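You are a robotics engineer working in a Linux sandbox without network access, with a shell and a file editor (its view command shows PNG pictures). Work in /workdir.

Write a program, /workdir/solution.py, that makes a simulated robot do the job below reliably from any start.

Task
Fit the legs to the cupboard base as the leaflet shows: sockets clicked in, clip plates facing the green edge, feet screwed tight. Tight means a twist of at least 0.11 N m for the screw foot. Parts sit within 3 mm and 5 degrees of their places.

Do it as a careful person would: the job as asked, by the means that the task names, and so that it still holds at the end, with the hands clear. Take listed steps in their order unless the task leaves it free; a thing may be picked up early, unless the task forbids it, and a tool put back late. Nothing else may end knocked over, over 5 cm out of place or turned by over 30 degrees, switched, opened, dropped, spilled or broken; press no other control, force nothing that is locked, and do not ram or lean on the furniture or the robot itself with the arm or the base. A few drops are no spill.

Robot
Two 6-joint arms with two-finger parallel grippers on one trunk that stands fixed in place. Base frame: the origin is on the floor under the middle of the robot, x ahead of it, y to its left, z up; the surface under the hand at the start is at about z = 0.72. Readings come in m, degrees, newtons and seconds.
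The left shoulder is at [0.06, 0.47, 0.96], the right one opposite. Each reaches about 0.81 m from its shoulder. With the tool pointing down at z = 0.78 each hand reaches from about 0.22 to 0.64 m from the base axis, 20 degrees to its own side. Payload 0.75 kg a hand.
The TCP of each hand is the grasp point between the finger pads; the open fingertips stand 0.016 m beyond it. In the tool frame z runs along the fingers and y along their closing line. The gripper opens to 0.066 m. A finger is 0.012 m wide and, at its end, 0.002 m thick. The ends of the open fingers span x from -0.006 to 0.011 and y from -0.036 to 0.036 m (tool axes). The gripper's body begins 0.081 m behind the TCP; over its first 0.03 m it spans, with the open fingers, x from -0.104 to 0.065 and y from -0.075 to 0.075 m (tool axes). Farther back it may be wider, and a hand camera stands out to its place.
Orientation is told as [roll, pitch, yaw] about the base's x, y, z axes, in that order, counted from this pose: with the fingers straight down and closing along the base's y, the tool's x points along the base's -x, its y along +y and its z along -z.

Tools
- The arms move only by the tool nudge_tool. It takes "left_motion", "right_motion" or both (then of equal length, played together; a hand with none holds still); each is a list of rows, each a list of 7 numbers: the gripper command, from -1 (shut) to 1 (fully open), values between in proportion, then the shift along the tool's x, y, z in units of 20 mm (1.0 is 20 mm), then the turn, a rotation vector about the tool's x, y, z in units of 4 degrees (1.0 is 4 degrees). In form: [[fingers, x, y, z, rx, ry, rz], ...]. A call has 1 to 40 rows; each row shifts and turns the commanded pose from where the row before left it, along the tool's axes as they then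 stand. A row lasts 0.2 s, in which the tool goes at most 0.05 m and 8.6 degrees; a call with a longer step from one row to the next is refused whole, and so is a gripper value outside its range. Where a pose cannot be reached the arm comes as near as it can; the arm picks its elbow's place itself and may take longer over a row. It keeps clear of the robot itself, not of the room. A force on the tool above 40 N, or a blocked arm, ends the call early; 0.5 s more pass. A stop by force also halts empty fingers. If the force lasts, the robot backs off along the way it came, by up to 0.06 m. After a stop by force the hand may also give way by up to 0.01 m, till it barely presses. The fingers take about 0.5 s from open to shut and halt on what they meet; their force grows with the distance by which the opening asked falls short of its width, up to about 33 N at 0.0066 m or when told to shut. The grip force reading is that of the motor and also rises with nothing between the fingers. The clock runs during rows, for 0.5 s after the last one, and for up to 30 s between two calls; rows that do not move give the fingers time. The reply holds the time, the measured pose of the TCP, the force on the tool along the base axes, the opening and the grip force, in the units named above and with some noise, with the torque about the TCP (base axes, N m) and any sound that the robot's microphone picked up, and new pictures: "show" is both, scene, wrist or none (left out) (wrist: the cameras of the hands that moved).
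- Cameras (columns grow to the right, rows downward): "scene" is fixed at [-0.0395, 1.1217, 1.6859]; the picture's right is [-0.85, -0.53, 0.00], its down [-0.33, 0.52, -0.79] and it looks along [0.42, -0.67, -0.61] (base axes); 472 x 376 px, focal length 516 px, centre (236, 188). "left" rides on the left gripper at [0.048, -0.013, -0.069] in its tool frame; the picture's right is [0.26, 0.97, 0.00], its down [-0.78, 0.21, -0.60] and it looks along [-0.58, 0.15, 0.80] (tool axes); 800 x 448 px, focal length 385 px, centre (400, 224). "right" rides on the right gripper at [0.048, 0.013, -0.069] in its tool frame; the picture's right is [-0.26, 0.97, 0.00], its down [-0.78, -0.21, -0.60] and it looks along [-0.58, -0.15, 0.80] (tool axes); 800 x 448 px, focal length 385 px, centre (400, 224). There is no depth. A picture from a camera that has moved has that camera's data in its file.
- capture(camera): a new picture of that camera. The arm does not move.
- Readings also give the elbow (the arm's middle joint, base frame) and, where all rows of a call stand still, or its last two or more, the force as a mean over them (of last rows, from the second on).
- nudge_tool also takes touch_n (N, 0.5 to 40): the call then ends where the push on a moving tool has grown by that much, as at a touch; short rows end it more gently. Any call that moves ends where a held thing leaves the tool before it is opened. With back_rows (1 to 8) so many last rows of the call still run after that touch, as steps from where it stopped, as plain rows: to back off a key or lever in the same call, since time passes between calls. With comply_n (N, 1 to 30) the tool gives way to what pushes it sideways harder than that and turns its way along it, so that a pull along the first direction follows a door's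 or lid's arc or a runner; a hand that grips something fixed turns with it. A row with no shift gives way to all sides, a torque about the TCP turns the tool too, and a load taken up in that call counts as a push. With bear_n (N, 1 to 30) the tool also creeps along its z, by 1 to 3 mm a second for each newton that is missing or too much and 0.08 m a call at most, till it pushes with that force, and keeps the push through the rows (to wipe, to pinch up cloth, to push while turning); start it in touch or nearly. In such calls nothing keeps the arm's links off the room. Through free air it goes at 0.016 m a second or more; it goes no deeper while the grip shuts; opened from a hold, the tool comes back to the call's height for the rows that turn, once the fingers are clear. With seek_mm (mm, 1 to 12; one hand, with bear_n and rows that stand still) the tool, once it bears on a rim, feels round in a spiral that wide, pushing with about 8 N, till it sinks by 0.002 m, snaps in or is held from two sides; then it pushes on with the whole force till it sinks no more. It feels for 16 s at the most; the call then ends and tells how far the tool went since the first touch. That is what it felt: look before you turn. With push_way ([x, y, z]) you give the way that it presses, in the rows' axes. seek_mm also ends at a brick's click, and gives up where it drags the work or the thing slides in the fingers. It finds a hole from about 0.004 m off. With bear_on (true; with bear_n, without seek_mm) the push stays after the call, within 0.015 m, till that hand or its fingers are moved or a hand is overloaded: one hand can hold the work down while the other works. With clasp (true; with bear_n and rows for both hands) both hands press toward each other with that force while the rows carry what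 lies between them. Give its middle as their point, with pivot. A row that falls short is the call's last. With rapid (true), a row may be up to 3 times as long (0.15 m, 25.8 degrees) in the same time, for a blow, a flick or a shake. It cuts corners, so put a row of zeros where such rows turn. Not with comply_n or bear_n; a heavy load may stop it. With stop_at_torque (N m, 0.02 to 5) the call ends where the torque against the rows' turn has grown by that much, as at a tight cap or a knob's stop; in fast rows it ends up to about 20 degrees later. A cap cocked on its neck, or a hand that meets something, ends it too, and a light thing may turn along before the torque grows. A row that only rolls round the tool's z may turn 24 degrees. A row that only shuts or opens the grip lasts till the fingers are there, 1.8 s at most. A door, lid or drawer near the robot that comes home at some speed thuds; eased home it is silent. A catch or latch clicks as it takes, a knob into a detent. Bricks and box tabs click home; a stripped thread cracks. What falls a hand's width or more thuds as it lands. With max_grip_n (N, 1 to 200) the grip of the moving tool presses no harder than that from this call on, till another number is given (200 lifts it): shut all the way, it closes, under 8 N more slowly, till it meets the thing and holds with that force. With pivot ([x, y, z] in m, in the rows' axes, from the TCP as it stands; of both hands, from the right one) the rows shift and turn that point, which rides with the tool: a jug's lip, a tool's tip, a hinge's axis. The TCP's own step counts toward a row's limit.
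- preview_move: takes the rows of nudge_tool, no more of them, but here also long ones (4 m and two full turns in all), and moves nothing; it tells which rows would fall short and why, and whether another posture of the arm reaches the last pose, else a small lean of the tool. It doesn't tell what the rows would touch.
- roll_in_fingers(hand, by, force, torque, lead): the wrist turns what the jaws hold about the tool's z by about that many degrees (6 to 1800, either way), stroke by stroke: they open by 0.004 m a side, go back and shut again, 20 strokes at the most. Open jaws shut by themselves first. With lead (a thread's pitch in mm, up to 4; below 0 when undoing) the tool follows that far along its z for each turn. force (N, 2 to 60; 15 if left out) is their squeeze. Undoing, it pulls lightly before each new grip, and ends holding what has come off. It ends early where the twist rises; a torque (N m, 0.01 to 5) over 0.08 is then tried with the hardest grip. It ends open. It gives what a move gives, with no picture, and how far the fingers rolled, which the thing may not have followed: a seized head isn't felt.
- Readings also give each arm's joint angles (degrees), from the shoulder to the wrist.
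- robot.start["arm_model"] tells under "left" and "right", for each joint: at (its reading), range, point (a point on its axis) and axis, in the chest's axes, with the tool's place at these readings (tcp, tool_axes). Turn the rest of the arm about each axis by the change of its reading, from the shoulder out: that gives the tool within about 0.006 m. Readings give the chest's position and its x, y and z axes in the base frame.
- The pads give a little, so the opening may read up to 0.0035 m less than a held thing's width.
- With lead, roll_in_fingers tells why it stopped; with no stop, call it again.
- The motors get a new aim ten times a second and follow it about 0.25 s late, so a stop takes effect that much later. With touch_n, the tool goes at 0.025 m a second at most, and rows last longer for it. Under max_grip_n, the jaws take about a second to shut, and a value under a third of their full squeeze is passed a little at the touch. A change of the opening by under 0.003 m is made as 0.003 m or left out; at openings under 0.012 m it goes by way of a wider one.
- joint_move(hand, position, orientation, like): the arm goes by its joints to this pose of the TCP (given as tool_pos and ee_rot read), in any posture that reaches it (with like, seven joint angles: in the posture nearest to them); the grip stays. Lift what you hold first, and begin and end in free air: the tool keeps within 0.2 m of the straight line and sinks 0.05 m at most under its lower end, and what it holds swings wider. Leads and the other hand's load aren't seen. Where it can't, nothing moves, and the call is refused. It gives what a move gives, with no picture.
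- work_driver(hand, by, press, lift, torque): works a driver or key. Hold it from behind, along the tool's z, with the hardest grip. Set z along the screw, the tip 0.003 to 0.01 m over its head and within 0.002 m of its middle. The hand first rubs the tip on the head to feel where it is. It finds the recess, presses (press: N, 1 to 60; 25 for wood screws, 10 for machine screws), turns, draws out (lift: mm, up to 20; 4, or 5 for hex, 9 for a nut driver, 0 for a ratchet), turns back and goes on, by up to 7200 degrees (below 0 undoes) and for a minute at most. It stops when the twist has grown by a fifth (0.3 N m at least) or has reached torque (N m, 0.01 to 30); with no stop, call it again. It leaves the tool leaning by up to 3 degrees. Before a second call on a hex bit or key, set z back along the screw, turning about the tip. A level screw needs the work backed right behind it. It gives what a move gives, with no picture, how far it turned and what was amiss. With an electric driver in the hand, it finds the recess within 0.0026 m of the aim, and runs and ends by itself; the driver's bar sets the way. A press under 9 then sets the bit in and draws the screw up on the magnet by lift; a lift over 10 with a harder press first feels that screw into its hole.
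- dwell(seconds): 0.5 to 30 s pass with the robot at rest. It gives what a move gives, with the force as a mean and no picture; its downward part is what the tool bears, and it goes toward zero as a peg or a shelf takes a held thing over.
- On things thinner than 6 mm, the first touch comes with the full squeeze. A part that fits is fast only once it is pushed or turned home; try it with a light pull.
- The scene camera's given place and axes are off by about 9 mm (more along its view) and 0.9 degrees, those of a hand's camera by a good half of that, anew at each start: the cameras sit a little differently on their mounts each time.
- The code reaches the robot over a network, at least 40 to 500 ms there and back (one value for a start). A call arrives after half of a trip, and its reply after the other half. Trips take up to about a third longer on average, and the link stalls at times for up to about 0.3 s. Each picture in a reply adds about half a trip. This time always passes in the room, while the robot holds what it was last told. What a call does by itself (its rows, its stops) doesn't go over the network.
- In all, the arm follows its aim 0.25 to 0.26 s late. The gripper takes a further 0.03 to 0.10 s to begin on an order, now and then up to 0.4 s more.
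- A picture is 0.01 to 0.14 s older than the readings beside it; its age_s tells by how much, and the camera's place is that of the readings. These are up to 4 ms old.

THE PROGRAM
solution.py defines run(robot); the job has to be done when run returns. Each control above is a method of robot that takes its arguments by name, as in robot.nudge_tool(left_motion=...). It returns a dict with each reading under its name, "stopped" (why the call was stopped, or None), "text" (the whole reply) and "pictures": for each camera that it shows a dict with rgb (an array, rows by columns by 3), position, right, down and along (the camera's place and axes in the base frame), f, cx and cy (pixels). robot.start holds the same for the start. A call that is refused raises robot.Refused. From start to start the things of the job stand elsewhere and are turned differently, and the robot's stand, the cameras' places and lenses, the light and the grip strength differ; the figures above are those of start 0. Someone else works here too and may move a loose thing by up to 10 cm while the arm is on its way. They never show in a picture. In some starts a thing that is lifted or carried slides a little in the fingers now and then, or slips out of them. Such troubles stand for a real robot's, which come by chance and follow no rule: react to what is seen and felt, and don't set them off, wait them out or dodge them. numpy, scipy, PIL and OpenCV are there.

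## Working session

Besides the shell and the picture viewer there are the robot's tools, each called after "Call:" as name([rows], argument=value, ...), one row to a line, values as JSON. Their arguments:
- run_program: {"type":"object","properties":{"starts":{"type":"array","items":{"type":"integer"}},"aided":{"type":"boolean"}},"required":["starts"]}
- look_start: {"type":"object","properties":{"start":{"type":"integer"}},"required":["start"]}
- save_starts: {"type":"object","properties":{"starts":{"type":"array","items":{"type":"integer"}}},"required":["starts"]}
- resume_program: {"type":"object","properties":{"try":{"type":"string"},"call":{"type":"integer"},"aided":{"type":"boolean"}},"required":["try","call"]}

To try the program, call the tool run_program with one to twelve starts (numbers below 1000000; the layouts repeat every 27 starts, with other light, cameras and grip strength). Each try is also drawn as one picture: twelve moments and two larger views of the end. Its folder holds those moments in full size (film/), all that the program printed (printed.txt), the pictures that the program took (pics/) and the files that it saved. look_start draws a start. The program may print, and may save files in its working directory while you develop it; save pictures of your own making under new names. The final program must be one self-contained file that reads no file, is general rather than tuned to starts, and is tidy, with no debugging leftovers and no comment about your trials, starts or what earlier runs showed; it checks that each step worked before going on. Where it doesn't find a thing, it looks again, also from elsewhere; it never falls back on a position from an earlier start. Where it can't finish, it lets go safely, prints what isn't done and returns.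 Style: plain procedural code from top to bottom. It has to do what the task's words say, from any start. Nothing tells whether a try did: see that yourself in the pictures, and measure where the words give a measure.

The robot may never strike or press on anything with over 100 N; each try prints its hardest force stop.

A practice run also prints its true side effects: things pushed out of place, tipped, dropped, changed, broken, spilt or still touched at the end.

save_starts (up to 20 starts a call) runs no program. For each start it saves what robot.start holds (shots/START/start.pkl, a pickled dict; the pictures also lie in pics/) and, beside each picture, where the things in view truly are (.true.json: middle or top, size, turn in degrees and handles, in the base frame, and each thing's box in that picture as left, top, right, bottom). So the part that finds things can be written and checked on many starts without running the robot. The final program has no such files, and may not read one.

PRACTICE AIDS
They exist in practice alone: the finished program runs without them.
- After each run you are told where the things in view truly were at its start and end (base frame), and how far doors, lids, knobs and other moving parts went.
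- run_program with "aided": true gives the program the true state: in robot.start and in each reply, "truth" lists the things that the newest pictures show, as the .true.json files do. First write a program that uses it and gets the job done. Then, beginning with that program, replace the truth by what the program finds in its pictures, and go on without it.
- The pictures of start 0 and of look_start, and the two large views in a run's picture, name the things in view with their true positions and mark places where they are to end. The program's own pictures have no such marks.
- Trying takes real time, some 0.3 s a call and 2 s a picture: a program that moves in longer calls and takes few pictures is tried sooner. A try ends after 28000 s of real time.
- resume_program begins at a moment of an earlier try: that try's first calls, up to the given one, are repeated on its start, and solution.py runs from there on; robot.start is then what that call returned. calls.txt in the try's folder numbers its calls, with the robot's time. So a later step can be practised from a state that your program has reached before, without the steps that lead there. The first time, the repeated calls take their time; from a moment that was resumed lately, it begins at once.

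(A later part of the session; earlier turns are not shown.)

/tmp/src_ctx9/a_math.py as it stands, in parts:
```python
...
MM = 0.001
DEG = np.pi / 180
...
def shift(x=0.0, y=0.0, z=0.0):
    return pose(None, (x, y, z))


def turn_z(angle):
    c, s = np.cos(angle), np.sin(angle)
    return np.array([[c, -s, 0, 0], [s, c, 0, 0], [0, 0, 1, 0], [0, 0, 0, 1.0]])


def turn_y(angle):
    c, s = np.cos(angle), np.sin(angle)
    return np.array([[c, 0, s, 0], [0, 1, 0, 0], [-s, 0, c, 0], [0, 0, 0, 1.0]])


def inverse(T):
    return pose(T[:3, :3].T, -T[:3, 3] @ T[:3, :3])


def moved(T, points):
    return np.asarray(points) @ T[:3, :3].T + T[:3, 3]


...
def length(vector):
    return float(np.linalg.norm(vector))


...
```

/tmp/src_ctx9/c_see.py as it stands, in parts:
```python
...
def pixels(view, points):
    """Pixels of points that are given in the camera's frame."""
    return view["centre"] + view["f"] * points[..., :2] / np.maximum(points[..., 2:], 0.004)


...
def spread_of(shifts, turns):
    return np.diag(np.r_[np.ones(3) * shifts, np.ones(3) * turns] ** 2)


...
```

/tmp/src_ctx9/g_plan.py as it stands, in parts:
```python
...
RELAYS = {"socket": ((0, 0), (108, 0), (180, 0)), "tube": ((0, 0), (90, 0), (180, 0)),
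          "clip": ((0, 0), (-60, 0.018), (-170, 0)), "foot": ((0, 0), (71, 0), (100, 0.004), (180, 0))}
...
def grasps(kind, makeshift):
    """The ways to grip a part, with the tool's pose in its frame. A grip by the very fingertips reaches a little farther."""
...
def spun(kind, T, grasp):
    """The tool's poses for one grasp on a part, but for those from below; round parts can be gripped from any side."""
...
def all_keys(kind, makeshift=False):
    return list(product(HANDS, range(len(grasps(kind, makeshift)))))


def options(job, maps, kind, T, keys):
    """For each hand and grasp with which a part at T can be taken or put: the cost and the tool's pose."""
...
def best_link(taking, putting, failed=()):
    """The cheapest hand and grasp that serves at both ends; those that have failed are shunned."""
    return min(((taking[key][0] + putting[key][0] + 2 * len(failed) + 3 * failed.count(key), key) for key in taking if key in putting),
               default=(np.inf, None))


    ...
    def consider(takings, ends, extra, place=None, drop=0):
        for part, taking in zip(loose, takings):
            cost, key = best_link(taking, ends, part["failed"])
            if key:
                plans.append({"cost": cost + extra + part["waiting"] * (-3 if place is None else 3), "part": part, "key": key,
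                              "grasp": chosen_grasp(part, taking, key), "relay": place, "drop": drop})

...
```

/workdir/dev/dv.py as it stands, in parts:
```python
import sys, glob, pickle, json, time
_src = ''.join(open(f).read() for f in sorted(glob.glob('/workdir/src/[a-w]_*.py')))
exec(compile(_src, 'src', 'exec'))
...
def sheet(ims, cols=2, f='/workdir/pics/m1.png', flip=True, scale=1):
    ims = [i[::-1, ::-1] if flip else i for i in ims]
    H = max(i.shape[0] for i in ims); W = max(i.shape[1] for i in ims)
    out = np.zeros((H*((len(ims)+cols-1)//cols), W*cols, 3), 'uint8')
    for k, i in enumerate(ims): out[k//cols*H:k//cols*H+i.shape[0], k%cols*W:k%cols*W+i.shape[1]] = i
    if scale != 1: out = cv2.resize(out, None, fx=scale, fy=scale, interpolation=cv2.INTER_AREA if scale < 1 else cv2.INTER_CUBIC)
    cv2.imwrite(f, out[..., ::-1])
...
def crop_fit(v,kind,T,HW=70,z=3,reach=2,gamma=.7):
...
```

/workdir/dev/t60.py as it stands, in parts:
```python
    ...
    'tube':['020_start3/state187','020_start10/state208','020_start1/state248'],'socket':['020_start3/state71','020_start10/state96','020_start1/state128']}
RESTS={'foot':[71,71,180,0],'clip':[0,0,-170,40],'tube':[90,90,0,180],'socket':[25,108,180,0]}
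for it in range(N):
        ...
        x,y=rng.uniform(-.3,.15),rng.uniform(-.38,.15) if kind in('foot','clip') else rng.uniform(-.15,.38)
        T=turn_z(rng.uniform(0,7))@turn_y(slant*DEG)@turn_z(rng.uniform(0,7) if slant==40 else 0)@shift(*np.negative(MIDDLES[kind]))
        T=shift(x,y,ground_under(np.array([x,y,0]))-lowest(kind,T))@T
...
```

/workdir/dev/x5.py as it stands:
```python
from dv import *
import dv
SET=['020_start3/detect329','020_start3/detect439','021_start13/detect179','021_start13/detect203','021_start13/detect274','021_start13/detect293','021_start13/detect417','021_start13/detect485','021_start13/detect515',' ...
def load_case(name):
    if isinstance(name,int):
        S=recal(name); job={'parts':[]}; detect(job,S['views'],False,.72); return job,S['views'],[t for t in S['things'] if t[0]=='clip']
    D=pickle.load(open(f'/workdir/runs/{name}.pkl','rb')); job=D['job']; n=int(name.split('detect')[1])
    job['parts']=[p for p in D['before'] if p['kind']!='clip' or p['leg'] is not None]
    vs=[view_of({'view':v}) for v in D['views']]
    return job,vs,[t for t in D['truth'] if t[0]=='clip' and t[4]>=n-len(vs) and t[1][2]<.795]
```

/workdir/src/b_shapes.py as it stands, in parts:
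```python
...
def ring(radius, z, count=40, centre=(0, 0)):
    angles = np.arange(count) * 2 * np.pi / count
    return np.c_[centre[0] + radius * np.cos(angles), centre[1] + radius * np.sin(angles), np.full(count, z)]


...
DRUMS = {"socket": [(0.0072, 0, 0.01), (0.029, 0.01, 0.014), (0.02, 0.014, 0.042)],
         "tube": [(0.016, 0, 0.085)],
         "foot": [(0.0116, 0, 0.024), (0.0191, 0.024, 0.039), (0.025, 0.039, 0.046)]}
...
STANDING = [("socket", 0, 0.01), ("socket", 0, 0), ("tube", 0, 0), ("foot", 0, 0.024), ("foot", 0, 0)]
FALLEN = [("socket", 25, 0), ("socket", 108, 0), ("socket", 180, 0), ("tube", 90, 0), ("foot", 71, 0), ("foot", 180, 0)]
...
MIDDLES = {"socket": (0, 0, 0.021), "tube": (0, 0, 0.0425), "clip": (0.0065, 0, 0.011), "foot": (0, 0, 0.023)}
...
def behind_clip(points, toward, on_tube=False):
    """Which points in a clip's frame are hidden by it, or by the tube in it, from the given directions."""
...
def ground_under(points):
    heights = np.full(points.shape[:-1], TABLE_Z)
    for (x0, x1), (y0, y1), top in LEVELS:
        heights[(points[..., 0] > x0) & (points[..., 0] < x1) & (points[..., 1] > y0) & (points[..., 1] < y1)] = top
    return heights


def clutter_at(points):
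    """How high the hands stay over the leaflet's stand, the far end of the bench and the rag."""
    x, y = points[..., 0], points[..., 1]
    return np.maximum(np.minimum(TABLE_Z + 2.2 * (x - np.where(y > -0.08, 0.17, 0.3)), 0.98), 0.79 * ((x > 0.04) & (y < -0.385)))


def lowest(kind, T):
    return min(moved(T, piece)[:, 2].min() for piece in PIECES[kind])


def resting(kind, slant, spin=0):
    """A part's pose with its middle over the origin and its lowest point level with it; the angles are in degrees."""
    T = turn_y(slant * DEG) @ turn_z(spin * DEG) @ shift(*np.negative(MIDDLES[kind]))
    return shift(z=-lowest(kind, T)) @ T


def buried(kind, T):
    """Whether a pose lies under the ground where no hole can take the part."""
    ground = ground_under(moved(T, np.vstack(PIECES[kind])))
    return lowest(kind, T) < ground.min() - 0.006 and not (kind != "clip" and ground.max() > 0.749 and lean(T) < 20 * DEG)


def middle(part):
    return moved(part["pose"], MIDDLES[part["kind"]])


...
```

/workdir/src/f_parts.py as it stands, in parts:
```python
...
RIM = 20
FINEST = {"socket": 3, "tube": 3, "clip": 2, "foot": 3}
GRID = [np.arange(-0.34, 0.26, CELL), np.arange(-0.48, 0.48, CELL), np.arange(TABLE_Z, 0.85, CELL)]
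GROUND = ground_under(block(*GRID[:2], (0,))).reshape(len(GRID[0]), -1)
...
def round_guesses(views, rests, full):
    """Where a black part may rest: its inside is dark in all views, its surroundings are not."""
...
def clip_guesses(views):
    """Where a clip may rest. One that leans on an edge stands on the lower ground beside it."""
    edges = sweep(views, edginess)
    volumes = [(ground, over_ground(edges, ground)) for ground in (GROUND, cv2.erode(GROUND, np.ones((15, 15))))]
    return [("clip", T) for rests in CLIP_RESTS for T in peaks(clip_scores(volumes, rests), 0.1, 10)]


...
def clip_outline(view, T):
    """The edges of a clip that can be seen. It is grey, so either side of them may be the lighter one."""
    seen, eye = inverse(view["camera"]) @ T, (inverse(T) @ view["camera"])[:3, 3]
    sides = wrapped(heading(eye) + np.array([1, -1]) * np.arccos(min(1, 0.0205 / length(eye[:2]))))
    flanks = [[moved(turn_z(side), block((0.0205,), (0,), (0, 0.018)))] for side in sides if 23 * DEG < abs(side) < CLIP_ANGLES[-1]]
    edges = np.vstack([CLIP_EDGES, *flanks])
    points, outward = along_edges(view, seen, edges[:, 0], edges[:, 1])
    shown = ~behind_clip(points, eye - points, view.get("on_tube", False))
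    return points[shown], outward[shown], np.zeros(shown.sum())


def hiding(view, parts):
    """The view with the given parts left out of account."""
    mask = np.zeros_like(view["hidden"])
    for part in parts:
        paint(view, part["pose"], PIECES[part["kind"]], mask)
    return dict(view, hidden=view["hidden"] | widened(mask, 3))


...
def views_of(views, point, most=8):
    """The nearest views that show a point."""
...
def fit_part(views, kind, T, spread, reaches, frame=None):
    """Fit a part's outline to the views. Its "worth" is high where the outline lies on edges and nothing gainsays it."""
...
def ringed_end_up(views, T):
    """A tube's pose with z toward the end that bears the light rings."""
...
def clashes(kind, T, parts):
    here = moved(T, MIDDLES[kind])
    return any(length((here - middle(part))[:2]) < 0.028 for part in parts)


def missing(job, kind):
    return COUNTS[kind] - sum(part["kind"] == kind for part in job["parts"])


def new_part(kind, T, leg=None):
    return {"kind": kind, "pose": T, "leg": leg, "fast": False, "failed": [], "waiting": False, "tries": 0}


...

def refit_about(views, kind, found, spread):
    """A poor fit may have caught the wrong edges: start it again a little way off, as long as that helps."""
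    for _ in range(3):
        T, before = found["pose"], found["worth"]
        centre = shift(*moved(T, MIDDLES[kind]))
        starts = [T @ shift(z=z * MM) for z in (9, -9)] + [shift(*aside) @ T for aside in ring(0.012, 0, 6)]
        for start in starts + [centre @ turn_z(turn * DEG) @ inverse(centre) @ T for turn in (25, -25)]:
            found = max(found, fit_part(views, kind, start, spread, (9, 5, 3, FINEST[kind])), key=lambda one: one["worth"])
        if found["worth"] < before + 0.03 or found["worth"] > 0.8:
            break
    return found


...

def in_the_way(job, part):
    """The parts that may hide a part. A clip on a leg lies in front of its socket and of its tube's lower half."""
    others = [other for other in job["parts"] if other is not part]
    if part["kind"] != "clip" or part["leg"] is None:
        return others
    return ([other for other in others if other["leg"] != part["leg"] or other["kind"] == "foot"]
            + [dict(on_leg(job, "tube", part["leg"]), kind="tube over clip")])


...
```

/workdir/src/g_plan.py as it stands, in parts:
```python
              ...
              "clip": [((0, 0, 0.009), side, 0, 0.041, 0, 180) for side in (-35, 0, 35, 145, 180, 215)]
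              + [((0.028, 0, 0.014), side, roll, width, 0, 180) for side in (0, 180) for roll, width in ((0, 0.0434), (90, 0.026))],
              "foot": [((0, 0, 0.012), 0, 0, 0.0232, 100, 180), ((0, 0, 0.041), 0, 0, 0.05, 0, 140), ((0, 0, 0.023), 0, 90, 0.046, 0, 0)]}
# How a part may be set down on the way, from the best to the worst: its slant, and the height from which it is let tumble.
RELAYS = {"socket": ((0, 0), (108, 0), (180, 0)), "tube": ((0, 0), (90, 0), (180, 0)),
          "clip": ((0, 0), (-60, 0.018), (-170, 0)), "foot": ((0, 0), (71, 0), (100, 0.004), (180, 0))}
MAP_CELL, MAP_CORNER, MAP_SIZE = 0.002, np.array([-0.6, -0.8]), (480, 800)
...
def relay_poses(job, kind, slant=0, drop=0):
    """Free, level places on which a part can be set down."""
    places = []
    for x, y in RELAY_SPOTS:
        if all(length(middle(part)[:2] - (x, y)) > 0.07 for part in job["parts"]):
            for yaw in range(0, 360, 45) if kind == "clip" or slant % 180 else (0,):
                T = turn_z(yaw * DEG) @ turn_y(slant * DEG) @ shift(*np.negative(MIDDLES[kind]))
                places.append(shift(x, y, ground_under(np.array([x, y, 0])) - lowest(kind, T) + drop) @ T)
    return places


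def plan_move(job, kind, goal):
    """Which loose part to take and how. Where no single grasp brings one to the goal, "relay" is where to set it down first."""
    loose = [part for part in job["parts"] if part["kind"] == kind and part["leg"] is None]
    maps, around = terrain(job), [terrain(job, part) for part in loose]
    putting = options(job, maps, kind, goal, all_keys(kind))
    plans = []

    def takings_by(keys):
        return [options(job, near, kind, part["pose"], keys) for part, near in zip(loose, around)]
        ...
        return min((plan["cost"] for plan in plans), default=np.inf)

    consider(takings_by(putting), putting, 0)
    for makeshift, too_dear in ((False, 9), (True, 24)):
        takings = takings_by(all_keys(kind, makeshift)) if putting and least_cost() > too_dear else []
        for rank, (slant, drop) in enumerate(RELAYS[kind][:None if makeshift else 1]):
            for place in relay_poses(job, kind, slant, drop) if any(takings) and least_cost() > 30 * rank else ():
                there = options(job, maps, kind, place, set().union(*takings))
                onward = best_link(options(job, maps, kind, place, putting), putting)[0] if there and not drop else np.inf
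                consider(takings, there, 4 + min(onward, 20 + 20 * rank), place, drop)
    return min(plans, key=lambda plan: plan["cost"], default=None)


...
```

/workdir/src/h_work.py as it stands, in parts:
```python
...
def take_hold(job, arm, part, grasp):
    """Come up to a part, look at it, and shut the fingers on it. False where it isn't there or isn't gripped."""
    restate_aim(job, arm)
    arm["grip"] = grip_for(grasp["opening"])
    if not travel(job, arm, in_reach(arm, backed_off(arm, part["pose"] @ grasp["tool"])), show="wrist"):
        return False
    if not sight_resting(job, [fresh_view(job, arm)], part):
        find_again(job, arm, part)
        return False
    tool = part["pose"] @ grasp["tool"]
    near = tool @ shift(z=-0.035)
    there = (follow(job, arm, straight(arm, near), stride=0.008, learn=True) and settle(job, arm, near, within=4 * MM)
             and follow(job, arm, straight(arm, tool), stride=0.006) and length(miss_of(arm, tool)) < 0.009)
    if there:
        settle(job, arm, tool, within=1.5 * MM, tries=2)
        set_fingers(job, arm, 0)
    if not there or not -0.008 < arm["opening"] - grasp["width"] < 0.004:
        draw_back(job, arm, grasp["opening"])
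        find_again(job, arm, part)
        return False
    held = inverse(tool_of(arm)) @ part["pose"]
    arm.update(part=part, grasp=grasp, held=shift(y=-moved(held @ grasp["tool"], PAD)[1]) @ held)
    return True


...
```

```bash
cd /workdir/dev; cat > t74.py <<'E'
from dv import *
O=[o for i in (0,1) for o in pickle.load(open(f'/workdir/dev/cache/cl{i}.pkl','rb'))]
def ev(label,fn):
    T={};F={};FL={}
    for o in O:
        w=fn(o['m'])
        if o['err']<.004 and o['dl']<8: T[o['name'],o['t']]=max(T.get((o['name'],o['t']),0),w)
        elif o['err']>.028: F[o['name']]=max(F.get(o['name'],0),w)
        elif o['dl']>45: FL[o['name'],o['t']]=max(FL.get((o['name'],o['t']),0),w)
    print(label,'true',np.sort(list(T.values()))[:7].round(2),'false',np.sort(list(F.values()))[::-1][:7].round(2),'flip margin',np.sort([T[k]-FL[k] for k in T if k in FL])[:4].round(2))
for tol in (.75,1,1.5):
  for N in (60,250):
    for al in (9,.35):
        ev(f'tol {tol} N {N} al {al}',lambda m:((abs(m[:,0])<tol)&(m[:,1]>4)&(m[:,2]<al*m[:,1]+1)).sum()/max(len(m),N))
print([(o['name'],len(o['m']),o['n'],round(o['worth'],2)) for o in O if o['err']>.028 and o['worth']>.55])
print(sorted(set([(len(o['m']),o['n']) for o in O if o['err']<.004 and o['dl']<8]))[:20])
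E
python t74.py
```

```text
tol 0.75 N 60 al 9 true [0.37 0.47 0.49 0.5  0.5  0.51 0.51] false [0.75 0.63 0.6  0.54 0.54 0.52 0.51] flip margin [0.09 0.11 0.12 0.12]
tol 0.75 N 60 al 0.35 true [0.31 0.41 0.42 0.44 0.45 0.45 0.46] false [0.73 0.55 0.54 0.52 0.5  0.49 0.44] flip margin [0.08 0.09 0.11 0.11]
tol 0.75 N 250 al 9 true [0.37 0.47 0.49 0.5  0.5  0.51 0.51] false [0.75 0.59 0.56 0.54 0.52 0.49 0.45] flip margin [0.09 0.11 0.12 0.12]
tol 0.75 N 250 al 0.35 true [0.31 0.41 0.42 0.44 0.45 0.45 0.46] false [0.73 0.54 0.52 0.5  0.49 0.45 0.42] flip margin [0.08 0.09 0.11 0.11]
tol 1 N 60 al 9 true [0.4  0.56 0.58 0.58 0.6  0.61 0.61] false [0.76 0.68 0.64 0.58 0.56 0.55 0.55] flip margin [0.07 0.08 0.1  0.11]
tol 1 N 60 al 0.35 true [0.33 0.49 0.5  0.52 0.52 0.52 0.54] false [0.74 0.6  0.58 0.55 0.51 0.51 0.47] flip margin [0.05 0.07 0.1  0.11]
tol 1 N 250 al 9 true [0.4  0.56 0.58 0.58 0.6  0.61 0.61] false [0.76 0.63 0.59 0.58 0.55 0.54 0.48] flip margin [0.07 0.08 0.1  0.11]
tol 1 N 250 al 0.35 true [0.33 0.49 0.5  0.52 0.52 0.52 0.54] false [0.74 0.57 0.55 0.52 0.51 0.49 0.44] flip margin [0.05 0.07 0.1  0.11]
tol 1.5 N 60 al 9 true [0.48 0.64 0.66 0.67 0.68 0.68 0.69] false [0.77 0.73 0.67 0.63 0.62 0.6  0.59] flip margin [0.06 0.07 0.07 0.09]
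tol 1.5 N 60 al 0.35 true [0.38 0.55 0.57 0.57 0.59 0.59 0.6 ] false [0.75 0.64 0.61 0.59 0.56 0.54 0.49] flip margin [0.03 0.07 0.08 0.09]
tol 1.5 N 250 al 9 true [0.48 0.64 0.66 0.67 0.68 0.68 0.69] false [0.77 0.66 0.63 0.63 0.62 0.6  0.55] flip margin [0.06 0.07 0.07 0.09]
tol 1.5 N 250 al 0.35 true [0.38 0.55 0.57 0.57 0.59 0.59 0.6 ] false [0.75 0.6  0.59 0.56 0.55 0.52 0.46] flip margin [0.03 0.07 0.08 0.09]
[('021_start13/detect179', 158, 2, 0.62), ('021_start13/detect179', 248, 2, 0.56), ('021_start13/detect179', 308, 2, 0.56), ('021_start7/detect250', 246, 2, 0.66), ('021_start7/detect250', 287, 2, 0.56), ('022_start33/detect260', 73, 2, 0.66), ('022_start33/detect260', 142, 2, 0.64), ('022_start33/detect260', 260, 2, 0.62), (4, 515, 8, 0.56), (23, 118, 3, 0.57), ('021_start13/detect558', 166, 2, 0.56), ('021_start13/detect807', 289, 3, 0.64), ('021_start13/detect807', 316, 2, 0.8), ('021_start13/detect807', 229, 2, 0.56), ('021_start7/detect455', 348, 3, 0.58)]
[(318, 2), (331, 2), (355, 2), (368, 3), (412, 2), (447, 3), (462, 2), (508, 3), (511, 3), (524, 3), (544, 3), (577, 3), (580, 4), (605, 4), (609, 3), (628, 3), (630, 4), (641, 4), (651, 5), (699, 5)]
```

```bash
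cd /workdir/dev; cat > t75.py <<'E'
from x5 import *
sp=spread_of(6*MM,8*DEG); ims=[]
for name in ('021_start13/detect807','021_start7/detect250','022_start33/detect260','021_start13/detect179',4,'021_start7/detect455'):
    job,vs,ts=load_case(name); vs=[hiding(v,job['parts']) for v in vs]; res=[]
    for _,T in clip_guesses(vs):
        near=views_of(vs,moved(T,MIDDLES['clip']))
        if len(near)<2 or clashes('clip',T,job['parts']) or clutter_at(moved(T,MIDDLES['clip']))>.785: continue
        f=fit_part(near,'clip',T,sp,(9,5,3))
        if f['worth']>.22: res.append((fit_part(near,'clip',f['pose'],sp,(5,3,2)),near))
    res.sort(key=lambda r:-r[0]['worth'])
    res=[(refit_about(n,'clip',f,sp),n) for f,n in res[:8]]+res[8:24]
    f,n=max([r for r in res if min(length(t[1]-moved(r[0]['pose'],(.0065,0,.013))) for t in ts)>.028],key=lambda r:r[0]['worth'])
    ims+=[crop_fit(v,'clip',f['pose'],HW=60,z=2)[1] for v in n[:2]]
sheet(ims,6)
E
python t75.py
```

```text
(no output)
```

View /workdir/pics/m1.png

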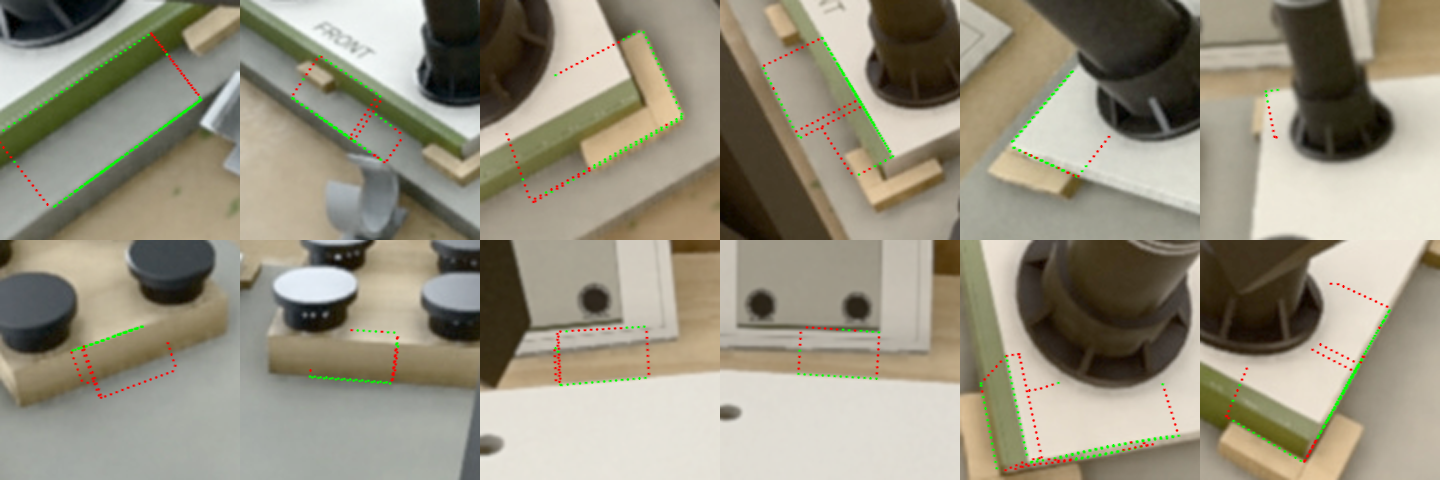

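```bash
cd /workdir; python - <<'E'
def sub(f,a,b):
    s=open(f).read(); assert s.count(a)==1,(f,a,s.count(a)); open(f,'w').write(s.replace(a,b))
F='src/f_parts.py'
sub(F,'''    shown = ~behind_clip(points, eye - points, view.get("on_tube", False))
    return points[shown], outward[shown], np.zeros(shown.sum())
''','''    shown = np.flatnonzero(~behind_clip(points, eye - points, view.get("on_tube", False)))
    at = pixels(view, moved(seen, points[shown])) @ (1, 1j)
    shown = shown[~np.triu(np.abs(at - at[:, None]) < 1.8, 1).any(axis=0)]
    return points[shown], outward[shown], np.zeros(len(shown))
''')
sub(F,'''"""The edges of a clip that can be seen. It is grey, so either side of them may be the lighter one."""''','''"""The edges of a clip that can be seen, once where several coincide. It is grey, so either side of them may be the lighter."""''')
E
cd dev; python t73.py 0 > /tmp/a0 & python t73.py 1 > /tmp/a1; wait; cat /tmp/a0 /tmp/a1 | cut -c1-150; python t74.py
```

```text
0 [(0, 8, 0.79), (0, 6, 0.75)] false [(0.37, [143, 247, 768], 6)]
3 [(0, 7, 0.61), (0, 8, 0.67)] false [(0.31, [144, -384, 750], 6)]
5 [(0, 8, 0.74), (0, 5, 0.67)] false [(0.37, [173, -387, 757], 5)]
12 [(0, 8, 0.71), (0, 8, 0.63)] false [(0.37, [-256, -71, 739], 8)]
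22 [(0, 8, 0.61), (39, 7, 0.62)] false [(0.37, [162, 347, 740], 3)]
24 [(42, 7, 0.71), (0, 8, 0.62)] false [(0.3, [151, 354, 739], 4)]
020_start3/detect329 [(0, 4, 0.72), (170, 1, 0)] false [(0.35, [-150, 85, 743], 4)]
021_start13/detect179 [(0, 3, 0.77), (90, 3, 0.69)] false [(0.54, [-157, 63, 747], 2)]
021_start13/detect274 [(90, 2, 0.67), (90, 4, 0.74)] false [(0.41, [78, 77, 777], 2)]
021_start13/detect417 [(90, 0, 0), (90, 2, 0.71)] false [(0.47, [189, 189, 739], 3)]
021_start13/detect515 [(90, 8, 0.7), (90, 8, 0.63)] false [(0.37, [81, -210, 788], 4)]
021_start13/detect585 [(90, 7, 0.7), (90, 8, 0.71)] false [(0.37, [135, 244, 765], 3)]
021_start13/detect834 [(90, 0, 0), (90, 0, 0)] false [(0.44, [133, -147, 761], 2)]
021_start7/detect105 [(0, 3, 0.73), (170, 4, 0.79)] false [(0.41, [113, 105, 768], 3)]
021_start7/detect250 [(0, 3, 0.86), (170, 1, 0)] false [(0.54, [-147, -117, 779], 2)]
022_start33/detect260 [(0, 6, 0.71)] false [(0.65, [177, 162, 749], 2)]
021_start13/detect166 [(0, 3, 0.73), (0, 3, 0.8)] false [(0.45, [111, -55, 785], 2)]
022_start44/detect847 [] false [(0.31, [-134, -1, 765], 8)]
1 [(0, 8, 0.8), (0, 8, 0.8)] false [(0.44, [178, 261, 736], 7)]
4 [(0, 7, 0.75), (0, 6, 0.68)] false [(0.42, [185, -384, 758], 2)]
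8 [(0, 8, 0.76), (0, 8, 0.7)] false [(0.4, [159, 65, 749], 8)]
18 [(0, 8, 0.62), (30, 8, 0.6)] false [(0.32, [137, 248, 750], 8)]
23 [(0, 8, 0.67), (0, 8, 0.71)] false [(0.48, [150, 334, 762], 3)]
26 [(35, 8, 0.76), (29, 6, 0.72)] false [(0.31, [-183, -259, 735], 6)]
020_start3/detect439 [(170, 8, 0.7)] false [(0.29, [-161, 6, 743], 8)]
021_start13/detect203 [(0, 8, 0.7), (90, 8, 0.67)] false [(0.33, [174, -388, 749], 3)]
021_start13/detect293 [(90, 5, 0.65), (90, 8, 0.7)] false [(0.41, [65, -297, 799], 3)]
021_start13/detect485 [(90, 0, 0), (90, 1, 0)] false [(0.4, [95, -155, 761], 2)]
021_start13/detect558 [(90, 0, 0), (90, 0, 0)] false [(0.43, [124, -36, 789], 2)]
021_start13/detect807 [(90, 3, 0.35), (90, 2, 0.67)] false [(0.62, [-168, -66, 769], 2)]
021_start13/detect887 [(90, 4, 0.69), (90, 8, 0.67)] false [(0.53, [207, -374, 751], 2)]
021_start7/detect126 [(0, 2, 0.63), (170, 1, 0)] false [(0.54, [165, 114, 758], 4)]
021_start7/detect455 [(0, 3, 0.6), (170, 6, 0.81)] false [(0.54, [-116, -121, 766], 3)]
021_start13/detect241 [(90, 0, 0), (0, 3, 0.77)] false [(0.45, [186, -19, 742], 3)]
020_start4/detect424 [(0, 4, 0.82), (0, 4, 0.74)] false [(0.43, [74, -285, 801], 2)]
022_start33/detect976 [] false [(0.29, [-153, 79, 746], 8)]
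tol 0.75 N 60 al 9 true [0.3  0.48 0.49 0.49 0.5  0.53 0.54] false [0.59 0.53 0.49 0.46 0.44 0.43 0.42] flip margin [0.07 0.07 0.1  0.13]
tol 0.75 N 60 al 0.35 true [0.23 0.43 0.43 0.46 0.46 0.48 0.48] false [0.54 0.48 0.46 0.36 0.36 0.34 0.33] flip margin [0.05 0.08 0.09 0.13]
tol 0.75 N 250 al 9 true [0.3  0.48 0.49 0.49 0.5  0.53 0.54] false [0.43 0.41 0.39 0.37 0.34 0.33 0.32] flip margin [0.07 0.07 0.1  0.13]
tol 0.75 N 250 al 0.35 true [0.23 0.43 0.43 0.46 0.46 0.48 0.48] false [0.4  0.38 0.34 0.28 0.28 0.28 0.26] flip margin [0.05 0.08 0.09 0.13]
tol 1 N 60 al 9 true [0.35 0.57 0.58 0.6  0.6  0.61 0.61] false [0.61 0.56 0.52 0.51 0.51 0.45 0.44] flip margin [0.04 0.06 0.07 0.1 ]
tol 1 N 60 al 0.35 true [0.27 0.51 0.51 0.54 0.54 0.55 0.56] false [0.56 0.49 0.48 0.43 0.41 0.35 0.33] flip margin [0.04 0.05 0.07 0.1 ]
tol 1 N 250 al 9 true [0.35 0.57 0.58 0.6  0.6  0.61 0.61] false [0.46 0.44 0.43 0.39 0.37 0.36 0.35] flip margin [0.04 0.06 0.07 0.1 ]
tol 1 N 250 al 0.35 true [0.27 0.51 0.51 0.54 0.54 0.55 0.56] false [0.43 0.39 0.37 0.29 0.29 0.29 0.28] flip margin [0.04 0.05 0.07 0.1 ]
tol 1.5 N 60 al 9 true [0.42 0.64 0.65 0.67 0.69 0.69 0.69] false [0.65 0.63 0.6  0.58 0.57 0.57 0.55] flip margin [0.03 0.05 0.05 0.05]
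tol 1.5 N 60 al 0.35 true [0.3  0.56 0.57 0.59 0.6  0.61 0.61] false [0.57 0.52 0.52 0.51 0.45 0.4  0.39] flip margin [0.02 0.03 0.03 0.07]
tol 1.5 N 250 al 9 true [0.42 0.64 0.65 0.67 0.69 0.69 0.69] false [0.51 0.51 0.47 0.46 0.45 0.45 0.45] flip margin [0.03 0.05 0.05 0.05]
tol 1.5 N 250 al 0.35 true [0.3  0.56 0.57 0.59 0.6  0.61 0.61] false [0.46 0.41 0.4  0.35 0.33 0.33 0.32] flip margin [0.02 0.03 0.03 0.07]
[('022_start33/detect260', 80, 2, 0.65), ('022_start33/detect260', 63, 2, 0.62), ('021_start13/detect807', 174, 2, 0.62)]
[(239, 2), (247, 2), (260, 2), (292, 2), (322, 3), (375, 2), (382, 3), (413, 2), (460, 3), (462, 3), (464, 3), (466, 3), (471, 3), (478, 3), (512, 3), (514, 4), (517, 4), (537, 4), (542, 4), (575, 3)]
```

```bash
cd /workdir; cat > dev/ed.py <<'E'
def sub(f,a,b):
    f='/workdir/src/'+f; s=open(f).read(); assert s.count(a)==1,(f,a,s.count(a)); open(f,'w').write(s.replace(a,b))
def cut(f,a,b,new):
    f='/workdir/src/'+f; s=open(f).read(); i=s.index(a); j=s.index(b,i); open(f,'w').write(s[:i]+new+s[j:])
A,B,C,D,E,F,G,H,I,J='a_math.py b_shapes.py c_see.py d_move.py e_calib.py f_parts.py g_plan.py h_work.py i_screw.py j_run.py'.split()
E
cd dev; python - <<'EOF'
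from ed import *
sub(F,'''FINEST = {"socket": 3, "tube": 3, "clip": 2, "foot": 3}
''','')
cut(F,'def refit_about(','def in_the_way(','''def fit_guess(views, kind, T, spread):
    """Fit a guessed part. A clip's edges may be mistaken for any others, so many of them must fit, and closely."""
    found = fit_part(views, kind, T, spread, (9, 5, 3))
    if found["worth"] > 0.22:
        found = fit_part(views, kind, found["pose"], spread, (5, 3, 2 if kind == "clip" else 3))
    if kind == "clip":
        found["worth"] *= min(1, found["in_sight"] / 250)
    return found


def refit_about(views, kind, found, spread):
    """A poor fit may have caught the wrong edges: start it again a little way off or turned over, as long as that helps."""
    for _ in range(3):
        T, before = found["pose"], found["worth"]
        centre = shift(*moved(T, MIDDLES[kind]))
        starts = [T @ shift(z=z * MM) for z in (9, -9)] + [shift(*aside) @ T for aside in ring(0.012, 0, 6)]
        starts += [centre @ turn_z(turn * DEG) @ inverse(centre) @ T for turn in (25, -25)]
        for start in starts + [T @ shift(z=2 * MIDDLES[kind][2]) @ turn_y(np.pi) @ turn_z(np.pi)]:
            found = max(found, fit_guess(views, kind, start, spread), key=lambda one: one["worth"])
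        if found["worth"] < before + 0.03 or found["worth"] > 0.8:
            break
    return found


def detect(job, views, fallen, least):
    """Add to the known parts the standing or fallen ones that the views show. Returns where fainter ones may be."""
    spread = spread_of(6 * MM, 8 * DEG) if fallen else spread_of((6 * MM, 6 * MM, 2 * MM), (1 * DEG, 1 * DEG, 8 * DEG))
    shown, guesses, tried, hints = [hiding(view, job["parts"]) for view in views], [], [], []
    if any(missing(job, kind) for kind in DRUMS):
        guesses += round_guesses(views, STANDING + FALLEN * fallen, 0.3 if fallen else 0.52)
    if missing(job, "clip") and fallen:
        guesses += clip_guesses(shown)
    for kind, T in guesses:
        near = views_of(shown, moved(T, MIDDLES[kind]))
        if len(near) >= 2 and not clashes(kind, T, job["parts"]) and clutter_at(moved(T, MIDDLES[kind])) < 0.785:
            tried.append((fit_guess(near, kind, T, spread), kind, near))
    tried.sort(key=lambda one: -one[0]["worth"])
    doubtful = [index for index, (found, kind, _) in enumerate(tried) if fallen and missing(job, kind) and 0.22 < found["worth"] < 0.8]
    for index in doubtful[:8]:
        found, kind, near = tried[index]
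        tried[index] = refit_about(near, kind, found, spread), kind, near
    taken = list(job["parts"])
    for found, kind, near in sorted(tried, key=lambda one: -one[0]["worth"]):
        part = new_part(kind, ringed_end_up(near, found["pose"]) if kind == "tube" else found["pose"])
        if found["worth"] > 0.22 and not clashes(kind, part["pose"], taken) and not buried(kind, part["pose"]):
            taken.append(part)
            if missing(job, kind) and found["worth"] > (0.54 if kind == "clip" else least):
                job["parts"].append(part)
            elif missing(job, kind):
                hints.append(middle(part))
    return hints


''')
sub(G,'''for roll, width in ((0, 0.0434), (90, 0.026))],
''','''for roll, width in ((0, 0.0434), (90, 0.026))]
              + [((0.0061, y, 0.01), side, 0, 0.0474, 20, 70) for y in (-0.0125, 0.0125) for side in (-90, 90)],
''')
sub(G,'''"clip": ((0, 0), (-60, 0.018), (-170, 0))''','''"clip": ((0, 0), (90, 0), (-170, 0))''')
sub(G,'''                T = turn_z(yaw * DEG) @ turn_y(slant * DEG) @ shift(*np.negative(MIDDLES[kind]))
                places.append(shift(x, y, ground_under(np.array([x, y, 0])) - lowest(kind, T) + drop) @ T)
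''','''                places.append(shift(x, y, ground_under(np.array([x, y, 0])) + drop) @ turn_z(yaw * DEG) @ resting(kind, slant))
''')
EOF
sed -i "s/'clip':\[0,0,-170,40\]/'clip':[-170,90,91,-90]/; s/turn_z(rng.uniform(0,7) if slant==40 else 0)/turn_z(rng.uniform(0,7) if slant==40 else rng.choice([-1,1])*np.pi\/2 if slant==91 else 0)/" t60.py
(python t60.py clip 24 1 > /tmp/a0 & python t60.py clip 24 2 > /tmp/a1; wait); cat /tmp/a0 /tmp/a1 | cut -c1-220 | sort -k5,5n
```

```text
start1/state301 leg 3 slant -170 (-218,-60) lm41 c65 t39 ->[-90   0]/90 | lm41 c24 t20 ->[-110  290]/90 | l41 c7 t61 | OK 5s
start1/state301 leg 3 slant -170 (-226,-181) rm41 c60 t48 ->[-110 -290]/90 | rm41 c26 t30 ->[-90   0]/0 | l41 c4 t20 | OK 5s
start1/state301 leg 3 slant -170 (-30,6) NONE 0s
start1/state301 leg 3 slant -170 (117,36) NONE 0s
start1/state301 leg 3 slant -170 (24,63) lm41 c40 t60 ->[-110  290]/90 | l41 c12 t61 | OK 2s
start10/state315 leg 3 slant -170 (-11,72) rm41 c62 t39 ->[-90   0]/90 | rm41 c53 t10 ->[-215  -80]/90 | rm41 c25 t51 ->[-110 -290]/0 | r41 c-2 t10 | OK 4s
start10/state315 leg 3 slant -170 (-209,89) rm41 c59 t40 ->[-90   0]/90 | rm41 c53 t10 ->[-215  -80]/90 | rm41 c25 t51 ->[-110 -290]/0 | r41 c-2 t10 | OK 4s
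start10/state315 leg 3 slant -170 (-240,-166) rm41 c53 t40 ->[-110 -290]/90 | rm41 c26 t40 ->[ -80 -210]/0 | r41 c-2 t10 | OK 3s
start10/state315 leg 3 slant -170 (47,-346) rm41 c79 t0 ->[-90   0]/170 | rm41 c74 t0 ->[-215  -80]/170 | rm41 c69 t39 ->[-90   0]/90 | rm41 c53 t10 ->[-215  -80]/90 | rm41 c25 t51 ->[-110 -290]/0 6s
start3/state312 leg 2 slant -170 (-242,-181) rm43 c72 t0 ->[ -80 -210]/170 | rm41 c34 t48 ->[-110 -290]/90 | r41 c5 t60 | OK 4s
start3/state312 leg 2 slant -170 (-54,40) NONE 0s
start3/state312 leg 2 slant -170 (10,-115) rm43 c71 t0 ->[-215  -80]/170 | rm41 c74 t0 ->[-215    0]/170 | rm41 c74 t0 ->[-215  -80]/170 | rm41 c74 t0 ->[-215    0]/170 | rm41 c74 t0 ->[-215  -80]/170 10s
start1/state301 leg 3 slant -90 (-124,-281) rm43 c13 t50 ->[-215  160]/0 | l41 c-2 t0 | OK 2s
start1/state301 leg 3 slant -90 (-215,-172) rm43 c16 t50 ->[-215  160]/0 | l41 c-2 t0 | OK 2s
start1/state301 leg 3 slant -90 (-282,-100) rm43 c22 t40 ->[-90   0]/0 | l41 c6 t10 | OK 1s
start1/state301 leg 3 slant -90 (45,-164) rm43 c22 t40 ->[-90   0]/0 | l41 c6 t10 | OK 1s
start10/state315 leg 3 slant -90 (-205,61) lm43 c15 t30 ->[-110  290]/0 | l41 c-2 t10 | OK 2s
start10/state315 leg 3 slant -90 (-214,-337) rm43 c19 t30 ->[-110 -290]/0 | r41 c-2 t10 | OK 1s
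start10/state315 leg 3 slant -90 (-261,-245) rm43 c13 t50 ->[ -80 -210]/0 | r41 c-2 t10 | OK 1s
start10/state315 leg 3 slant -90 (-299,101) lm43 c29 t30 ->[-110  290]/0 | l41 c-2 t10 | OK 1s
start10/state315 leg 3 slant -90 (10,-86) rm43 c34 t20 ->[-90   0]/0 | r41 c6 t10 | OK 1s
start10/state315 leg 3 slant -90 (42,-64) rm43 c22 t40 ->[-110 -290]/0 | r41 c-2 t10 | OK 1s
start3/state312 leg 2 slant -90 (-267,-243) rm43 c14 t30 ->[-110 -290]/0 | r41 c-3 t0 | OK 1s
start3/state312 leg 2 slant -90 (-273,-269) rm43 c13 t40 ->[-110 -290]/0 | r41 c-3 t0 | OK 1s
start1/state301 leg 3 slant 90 (-297,-241) rm41 c23 t20 ->[-90   0]/90 | l41 c7 t61 | OK 3s
start1/state301 leg 3 slant 90 (78,5) lm41 c25 t50 ->[-215  160]/0 | l41 c-3 t0 | OK 1s
start10/state315 leg 3 slant 90 (-12,47) rm41 c58 t36 ->[-110 -290]/90 | rm41 c26 t40 ->[ -80 -210]/0 | r41 c-2 t10 | OK 2s
start10/state315 leg 3 slant 90 (-280,88) rm41 c38 t20 ->[-90   0]/0 | r41 c6 t10 | OK 3s
start10/state315 leg 3 slant 90 (-33,77) rm41 c38 t20 ->[-90   0]/0 | r41 c6 t10 | OK 1s
start10/state315 leg 3 slant 90 (26,-93) rm41 c47 t20 ->[-90   0]/0 | r41 c6 t10 | OK 1s
start3/state312 leg 2 slant 90 (-204,-310) rm41 c25 t51 ->[-110 -290]/0 | r41 c-3 t0 | OK 1s
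start3/state312 leg 2 slant 90 (-250,-350) rm41 c17 t40 ->[-215 -160]/0 | r41 c-3 t0 | OK 2s
start3/state312 leg 2 slant 90 (-275,-234) rm41 c21 t58 ->[-215  -80]/0 | r41 c-3 t0 | OK 2s
start3/state312 leg 2 slant 90 (-291,61) l41 c13 t60 ->[-215  -80]/0 | r41 c-3 t0 | OK 0s
start3/state312 leg 2 slant 90 (-70,19) rm41 c18 t10 ->[-215 -160]/90 | r41 c3 t60 | OK 1s
start3/state312 leg 2 slant 90 (1,99) lm41 c41 t45 ->[-215  160]/90 | r41 c7 t60 | OK 1s
start1/state301 leg 3 slant 91 (-19,32) NONE 0s
start1/state301 leg 3 slant 91 (-203,-327) rm47 c18 t41 ->[-215  160]/0 | l41 c-3 t0 | OK 1s
start10/state315 leg 3 slant 91 (-206,-147) rm47 c17 t51 ->[-110 -290]/0 | r41 c-2 t10 | OK 1s
start10/state315 leg 3 slant 91 (-212,148) lm47 c20 t51 ->[-110  290]/0 | l41 c-2 t10 | OK 1s
start10/state315 leg 3 slant 91 (-233,131) rm47 c44 t21 ->[-90   0]/0 | r41 c9 t0 ->[-215   80]/0 | r41 c-2 t10 | OK 2s
start10/state315 leg 3 slant 91 (57,-352) NONE 0s
start10/state315 leg 3 slant 91 (7,37) NONE 0s
start3/state312 leg 2 slant 91 (-135,-322) rm47 c16 t51 ->[-215 -160]/0 | r41 c-3 t0 | OK 1s
start3/state312 leg 2 slant 91 (-213,-89) rm47 c16 t51 ->[-110 -290]/0 | r41 c-3 t0 | OK 2s
start3/state312 leg 2 slant 91 (-232,-124) NONE 1s
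start3/state312 leg 2 slant 91 (-232,-151) rm47 c19 t51 ->[-110 -290]/0 | r41 c-3 t0 | OK 1s
start3/state312 leg 2 slant 91 (122,18) NONE 0s
```

```bash
cd /workdir/dev; python - <<'EOF'
from ed import *
sub(G,'''def plan_move(''','''@cache
def turning_keys(kind, rank):
    """The grasps that could also hold a part in a better way than the one of this rank."""
    def holds(slant, index):
        tools = spun(kind, resting(kind, slant), grasps(kind, True)[index]["tool"])
        return ((tools[:, 2, 2] < -0.55) & (np.abs(tools[:, 2, 1]) < 0.3)).any()
    return [key for key in all_keys(kind, True) if any(holds(slant, key[1]) for slant, _ in RELAYS[kind][:rank])]


def onward_cost(job, maps, kind, place, rank, putting):
    """About what it will cost to take a part on from a place: straight to its goal, or by way of better places."""
    direct = best_link(options(job, maps, kind, place, putting), putting)[0]
    turning = options(job, maps, kind, place, turning_keys(kind, rank)).values() if direct > 20 * rank + 10 else []
    return min(direct, 20 * rank + 10 + min([cost for cost, _ in turning] + [30 if rank else 10]))


def plan_move(''')
sub(G,'''                onward = best_link(options(job, maps, kind, place, putting), putting)[0] if there and not drop else np.inf
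                consider(takings, there, 4 + min(onward, 20 + 20 * rank), place, drop)
''','''                if there:
                    consider(takings, there, 4 + (20 + 20 * rank if drop else onward_cost(job, maps, kind, place, rank, putting)), place, drop)
''')
EOF
(python t60.py clip 24 1 > /tmp/a0 & python t60.py clip 24 2 > /tmp/a1; wait); cat /tmp/a0 /tmp/a1 | cut -c1-220 | sort -k5,5n | grep -v "slant -90"; (python t60.py foot 16 1 > /tmp/a0 & python t60.py socket 12 2 > /tmp/a1; wait); cat /tmp/a0 /tmp/a1 | cut -c1-220 | sort -k5,5n
```

```text
start1/state301 leg 3 slant -170 (-218,-60) rm41 c68 t0 ->[-110 -290]/170 | rm41 c51 t40 ->[-215 -300]/90 | rm41 c22 t50 ->[-215   80]/0 | l41 c-3 t0 | OK 8s
start1/state301 leg 3 slant -170 (-226,-181) rm41 c55 t48 ->[-110 -290]/90 | rm41 c26 t30 ->[-90   0]/0 | l41 c4 t20 | OK 2s
start1/state301 leg 3 slant -170 (-30,6) NONE 0s
start1/state301 leg 3 slant -170 (117,36) NONE 0s
start1/state301 leg 3 slant -170 (24,63) lm41 c40 t60 ->[-110  290]/90 | l41 c12 t61 | OK 3s
start10/state315 leg 3 slant -170 (-11,72) rm41 c58 t39 ->[-110 -290]/90 | rm41 c26 t40 ->[ -80 -210]/0 | r41 c-2 t10 | OK 2s
start10/state315 leg 3 slant -170 (-209,89) rm41 c57 t40 ->[-215 -300]/90 | rm41 c21 t50 ->[-215  -80]/0 | r41 c-2 t10 | OK 4s
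start10/state315 leg 3 slant -170 (-240,-166) rm41 c48 t40 ->[-110 -290]/90 | r41 c18 t61 ->[-215    0]/0 | r41 c-2 t10 | OK 2s
start10/state315 leg 3 slant -170 (47,-346) rm41 c75 t0 ->[-110 -290]/170 | rm41 c51 t60 ->[-215 -300]/90 | r41 c15 t60 ->[-110 -290]/0 | r41 c-2 t10 | OK 6s
start3/state312 leg 2 slant -170 (-242,-181) rm41 c68 t0 ->[-90   0]/170 | rm41 c25 t60 ->[-110 -290]/90 | r41 c5 t60 | OK 8s
start3/state312 leg 2 slant -170 (-54,40) NONE 0s
start3/state312 leg 2 slant -170 (10,-115) rm41 c68 t0 ->[-90   0]/170 | rm41 c25 t60 ->[-110 -290]/90 | r41 c5 t60 | OK 6s
start1/state301 leg 3 slant 90 (-297,-241) rm41 c23 t20 ->[-90   0]/90 | l41 c7 t61 | OK 5s
start1/state301 leg 3 slant 90 (78,5) lm41 c25 t50 ->[-215  160]/0 | l41 c-3 t0 | OK 1s
start10/state315 leg 3 slant 90 (-12,47) rm41 c51 t36 ->[-215 -300]/90 | rm41 c21 t30 ->[-110 -290]/0 | r41 c-1 t10 | OK 6s
start10/state315 leg 3 slant 90 (-280,88) rm41 c38 t20 ->[-90   0]/0 | r41 c6 t10 | OK 7s
start10/state315 leg 3 slant 90 (-33,77) rm41 c38 t20 ->[-90   0]/0 | r41 c6 t10 | OK 5s
start10/state315 leg 3 slant 90 (26,-93) rm41 c47 t20 ->[-90   0]/0 | r41 c6 t10 | OK 5s
start3/state312 leg 2 slant 90 (-204,-310) rm41 c25 t51 ->[-110 -290]/0 | r41 c-3 t0 | OK 1s
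start3/state312 leg 2 slant 90 (-250,-350) rm41 c17 t40 ->[-215 -160]/0 | r41 c-3 t0 | OK 2s
start3/state312 leg 2 slant 90 (-275,-234) rm41 c21 t58 ->[-215  -80]/0 | r41 c-3 t0 | OK 2s
start3/state312 leg 2 slant 90 (-291,61) l41 c13 t60 ->[-215  -80]/0 | r41 c-3 t0 | OK 0s
start3/state312 leg 2 slant 90 (-70,19) rm41 c18 t10 ->[-215 -160]/90 | r41 c3 t60 | OK 4s
start3/state312 leg 2 slant 90 (1,99) lm41 c41 t45 ->[-215  160]/90 | r41 c7 t60 | OK 2s
start1/state301 leg 3 slant 91 (-19,32) NONE 0s
start1/state301 leg 3 slant 91 (-203,-327) rm47 c18 t41 ->[-215  160]/0 | l41 c-3 t0 | OK 1s
start10/state315 leg 3 slant 91 (-206,-147) rm47 c17 t51 ->[-110 -290]/0 | r41 c-2 t10 | OK 1s
start10/state315 leg 3 slant 91 (-212,148) lm47 c20 t51 ->[-110  290]/0 | l41 c-2 t10 | OK 1s
start10/state315 leg 3 slant 91 (-233,131) rm47 c44 t21 ->[-90   0]/0 | r41 c9 t0 ->[-215   80]/0 | r41 c-2 t10 | OK 2s
start10/state315 leg 3 slant 91 (57,-352) NONE 0s
start10/state315 leg 3 slant 91 (7,37) NONE 0s
start3/state312 leg 2 slant 91 (-135,-322) rm47 c16 t51 ->[-215 -160]/0 | r41 c-3 t0 | OK 1s
start3/state312 leg 2 slant 91 (-213,-89) rm47 c16 t51 ->[-110 -290]/0 | r41 c-3 t0 | OK 2s
start3/state312 leg 2 slant 91 (-232,-124) NONE 1s
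start3/state312 leg 2 slant 91 (-232,-151) rm47 c19 t51 ->[-110 -290]/0 | r41 c-3 t0 | OK 1s
start3/state312 leg 2 slant 91 (122,18) NONE 0s
start1/state128 leg 3 slant 0 (-223,-54) l40 c0 t0 | OK 1s
start1/state128 leg 3 slant 0 (-76,217) l40 c0 t5 | OK 1s
start1/state760 leg 3 slant 0 (-203,-41) l50 c0 t0 | OK 0s
start1/state760 leg 3 slant 0 (71,-293) r50 c1 t30 | OK 0s
start10/state96 leg 2 slant 0 (-110,186) r40 c2 t30 | OK 0s
start3/state386 leg 0 slant 0 (-183,65) r50 c1 t25 | OK 0s
start3/state386 leg 0 slant 0 (38,-231) r50 c1 t25 | OK 0s
start1/state128 leg 3 slant 25 (-203,-97) r40 c1 t11 | OK 0s
start1/state128 leg 3 slant 25 (-30,236) l40 c1 t20 | OK 0s
start1/state128 leg 3 slant 25 (12,-93) r40 c1 t15 | OK 0s
start1/state530 leg 1 slant 71 (55,-219) r50 c6 t26 ->[-215 -160]/0 | l50 c-2 t30 | OK 3s
start1/state530 leg 1 slant 71 (61,-279) r50 c23 t19 ->[-90   0]/0 | l50 c-2 t30 | OK 1s
start1/state530 leg 1 slant 71 (7,37) l50 c5 t18 | OK 0s
start1/state760 leg 3 slant 71 (-232,-124) r50 c6 t14 | OK 0s
start1/state760 leg 3 slant 71 (-282,-100) r50 c4 t11 | OK 0s
start1/state760 leg 3 slant 71 (3,107) l50 c9 t9 ->[-110  290]/71 | l50 c-2 t41 | OK 15s
start10/state1677 leg 1 slant 71 (39,-95) r50 c5 t21 | OK 0s
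start3/state386 leg 0 slant 71 (-68,-319) r50 c2 t36 | OK 0s
start1/state128 leg 3 slant 108 (-209,319) l40 c12 t58 | OK 3s
start10/state96 leg 2 slant 108 (16,92) rm58 c18 t33 ->[ -80 -210]/108 | r40 c3 t58 | OK 12s
start3/state71 leg 1 slant 108 (-275,-4) rm40 c21 t52 ->[-90   0]/0 | l40 c1 t45 | OK 3s
start1/state760 leg 3 slant 180 (-119,-272) rm23 c18 t60 ->[-215 -300]/71 | r50 c-2 t31 | OK 5s
start10/state1677 leg 1 slant 180 (-11,72) lm23 c15 t60 ->[-110  290]/71 | l50 c-1 t21 | OK 6s
start10/state1677 leg 1 slant 180 (-205,61) rm23 c18 t50 ->[-110 -290]/71 | r50 c-1 t21 | OK 5s
start10/state96 leg 2 slant 180 (-10,65) rm58 c17 t40 ->[ -80 -210]/108 | r40 c3 t58 | OK 10s
start3/state386 leg 0 slant 180 (24,63) rm23 c17 t50 ->[-110 -290]/71 | r50 c-0 t21 | OK 7s
start3/state71 leg 1 slant 180 (-232,79) rm58 c21 t30 ->[-40  50]/108 | l40 c6 t59 | OK 12s
start3/state71 leg 1 slant 180 (45,66) lm58 c44 t40 ->[-40  50]/108 | r40 c16 t54 ->[-40 -50]/0 | l40 c0 t45 | OK 11s
```

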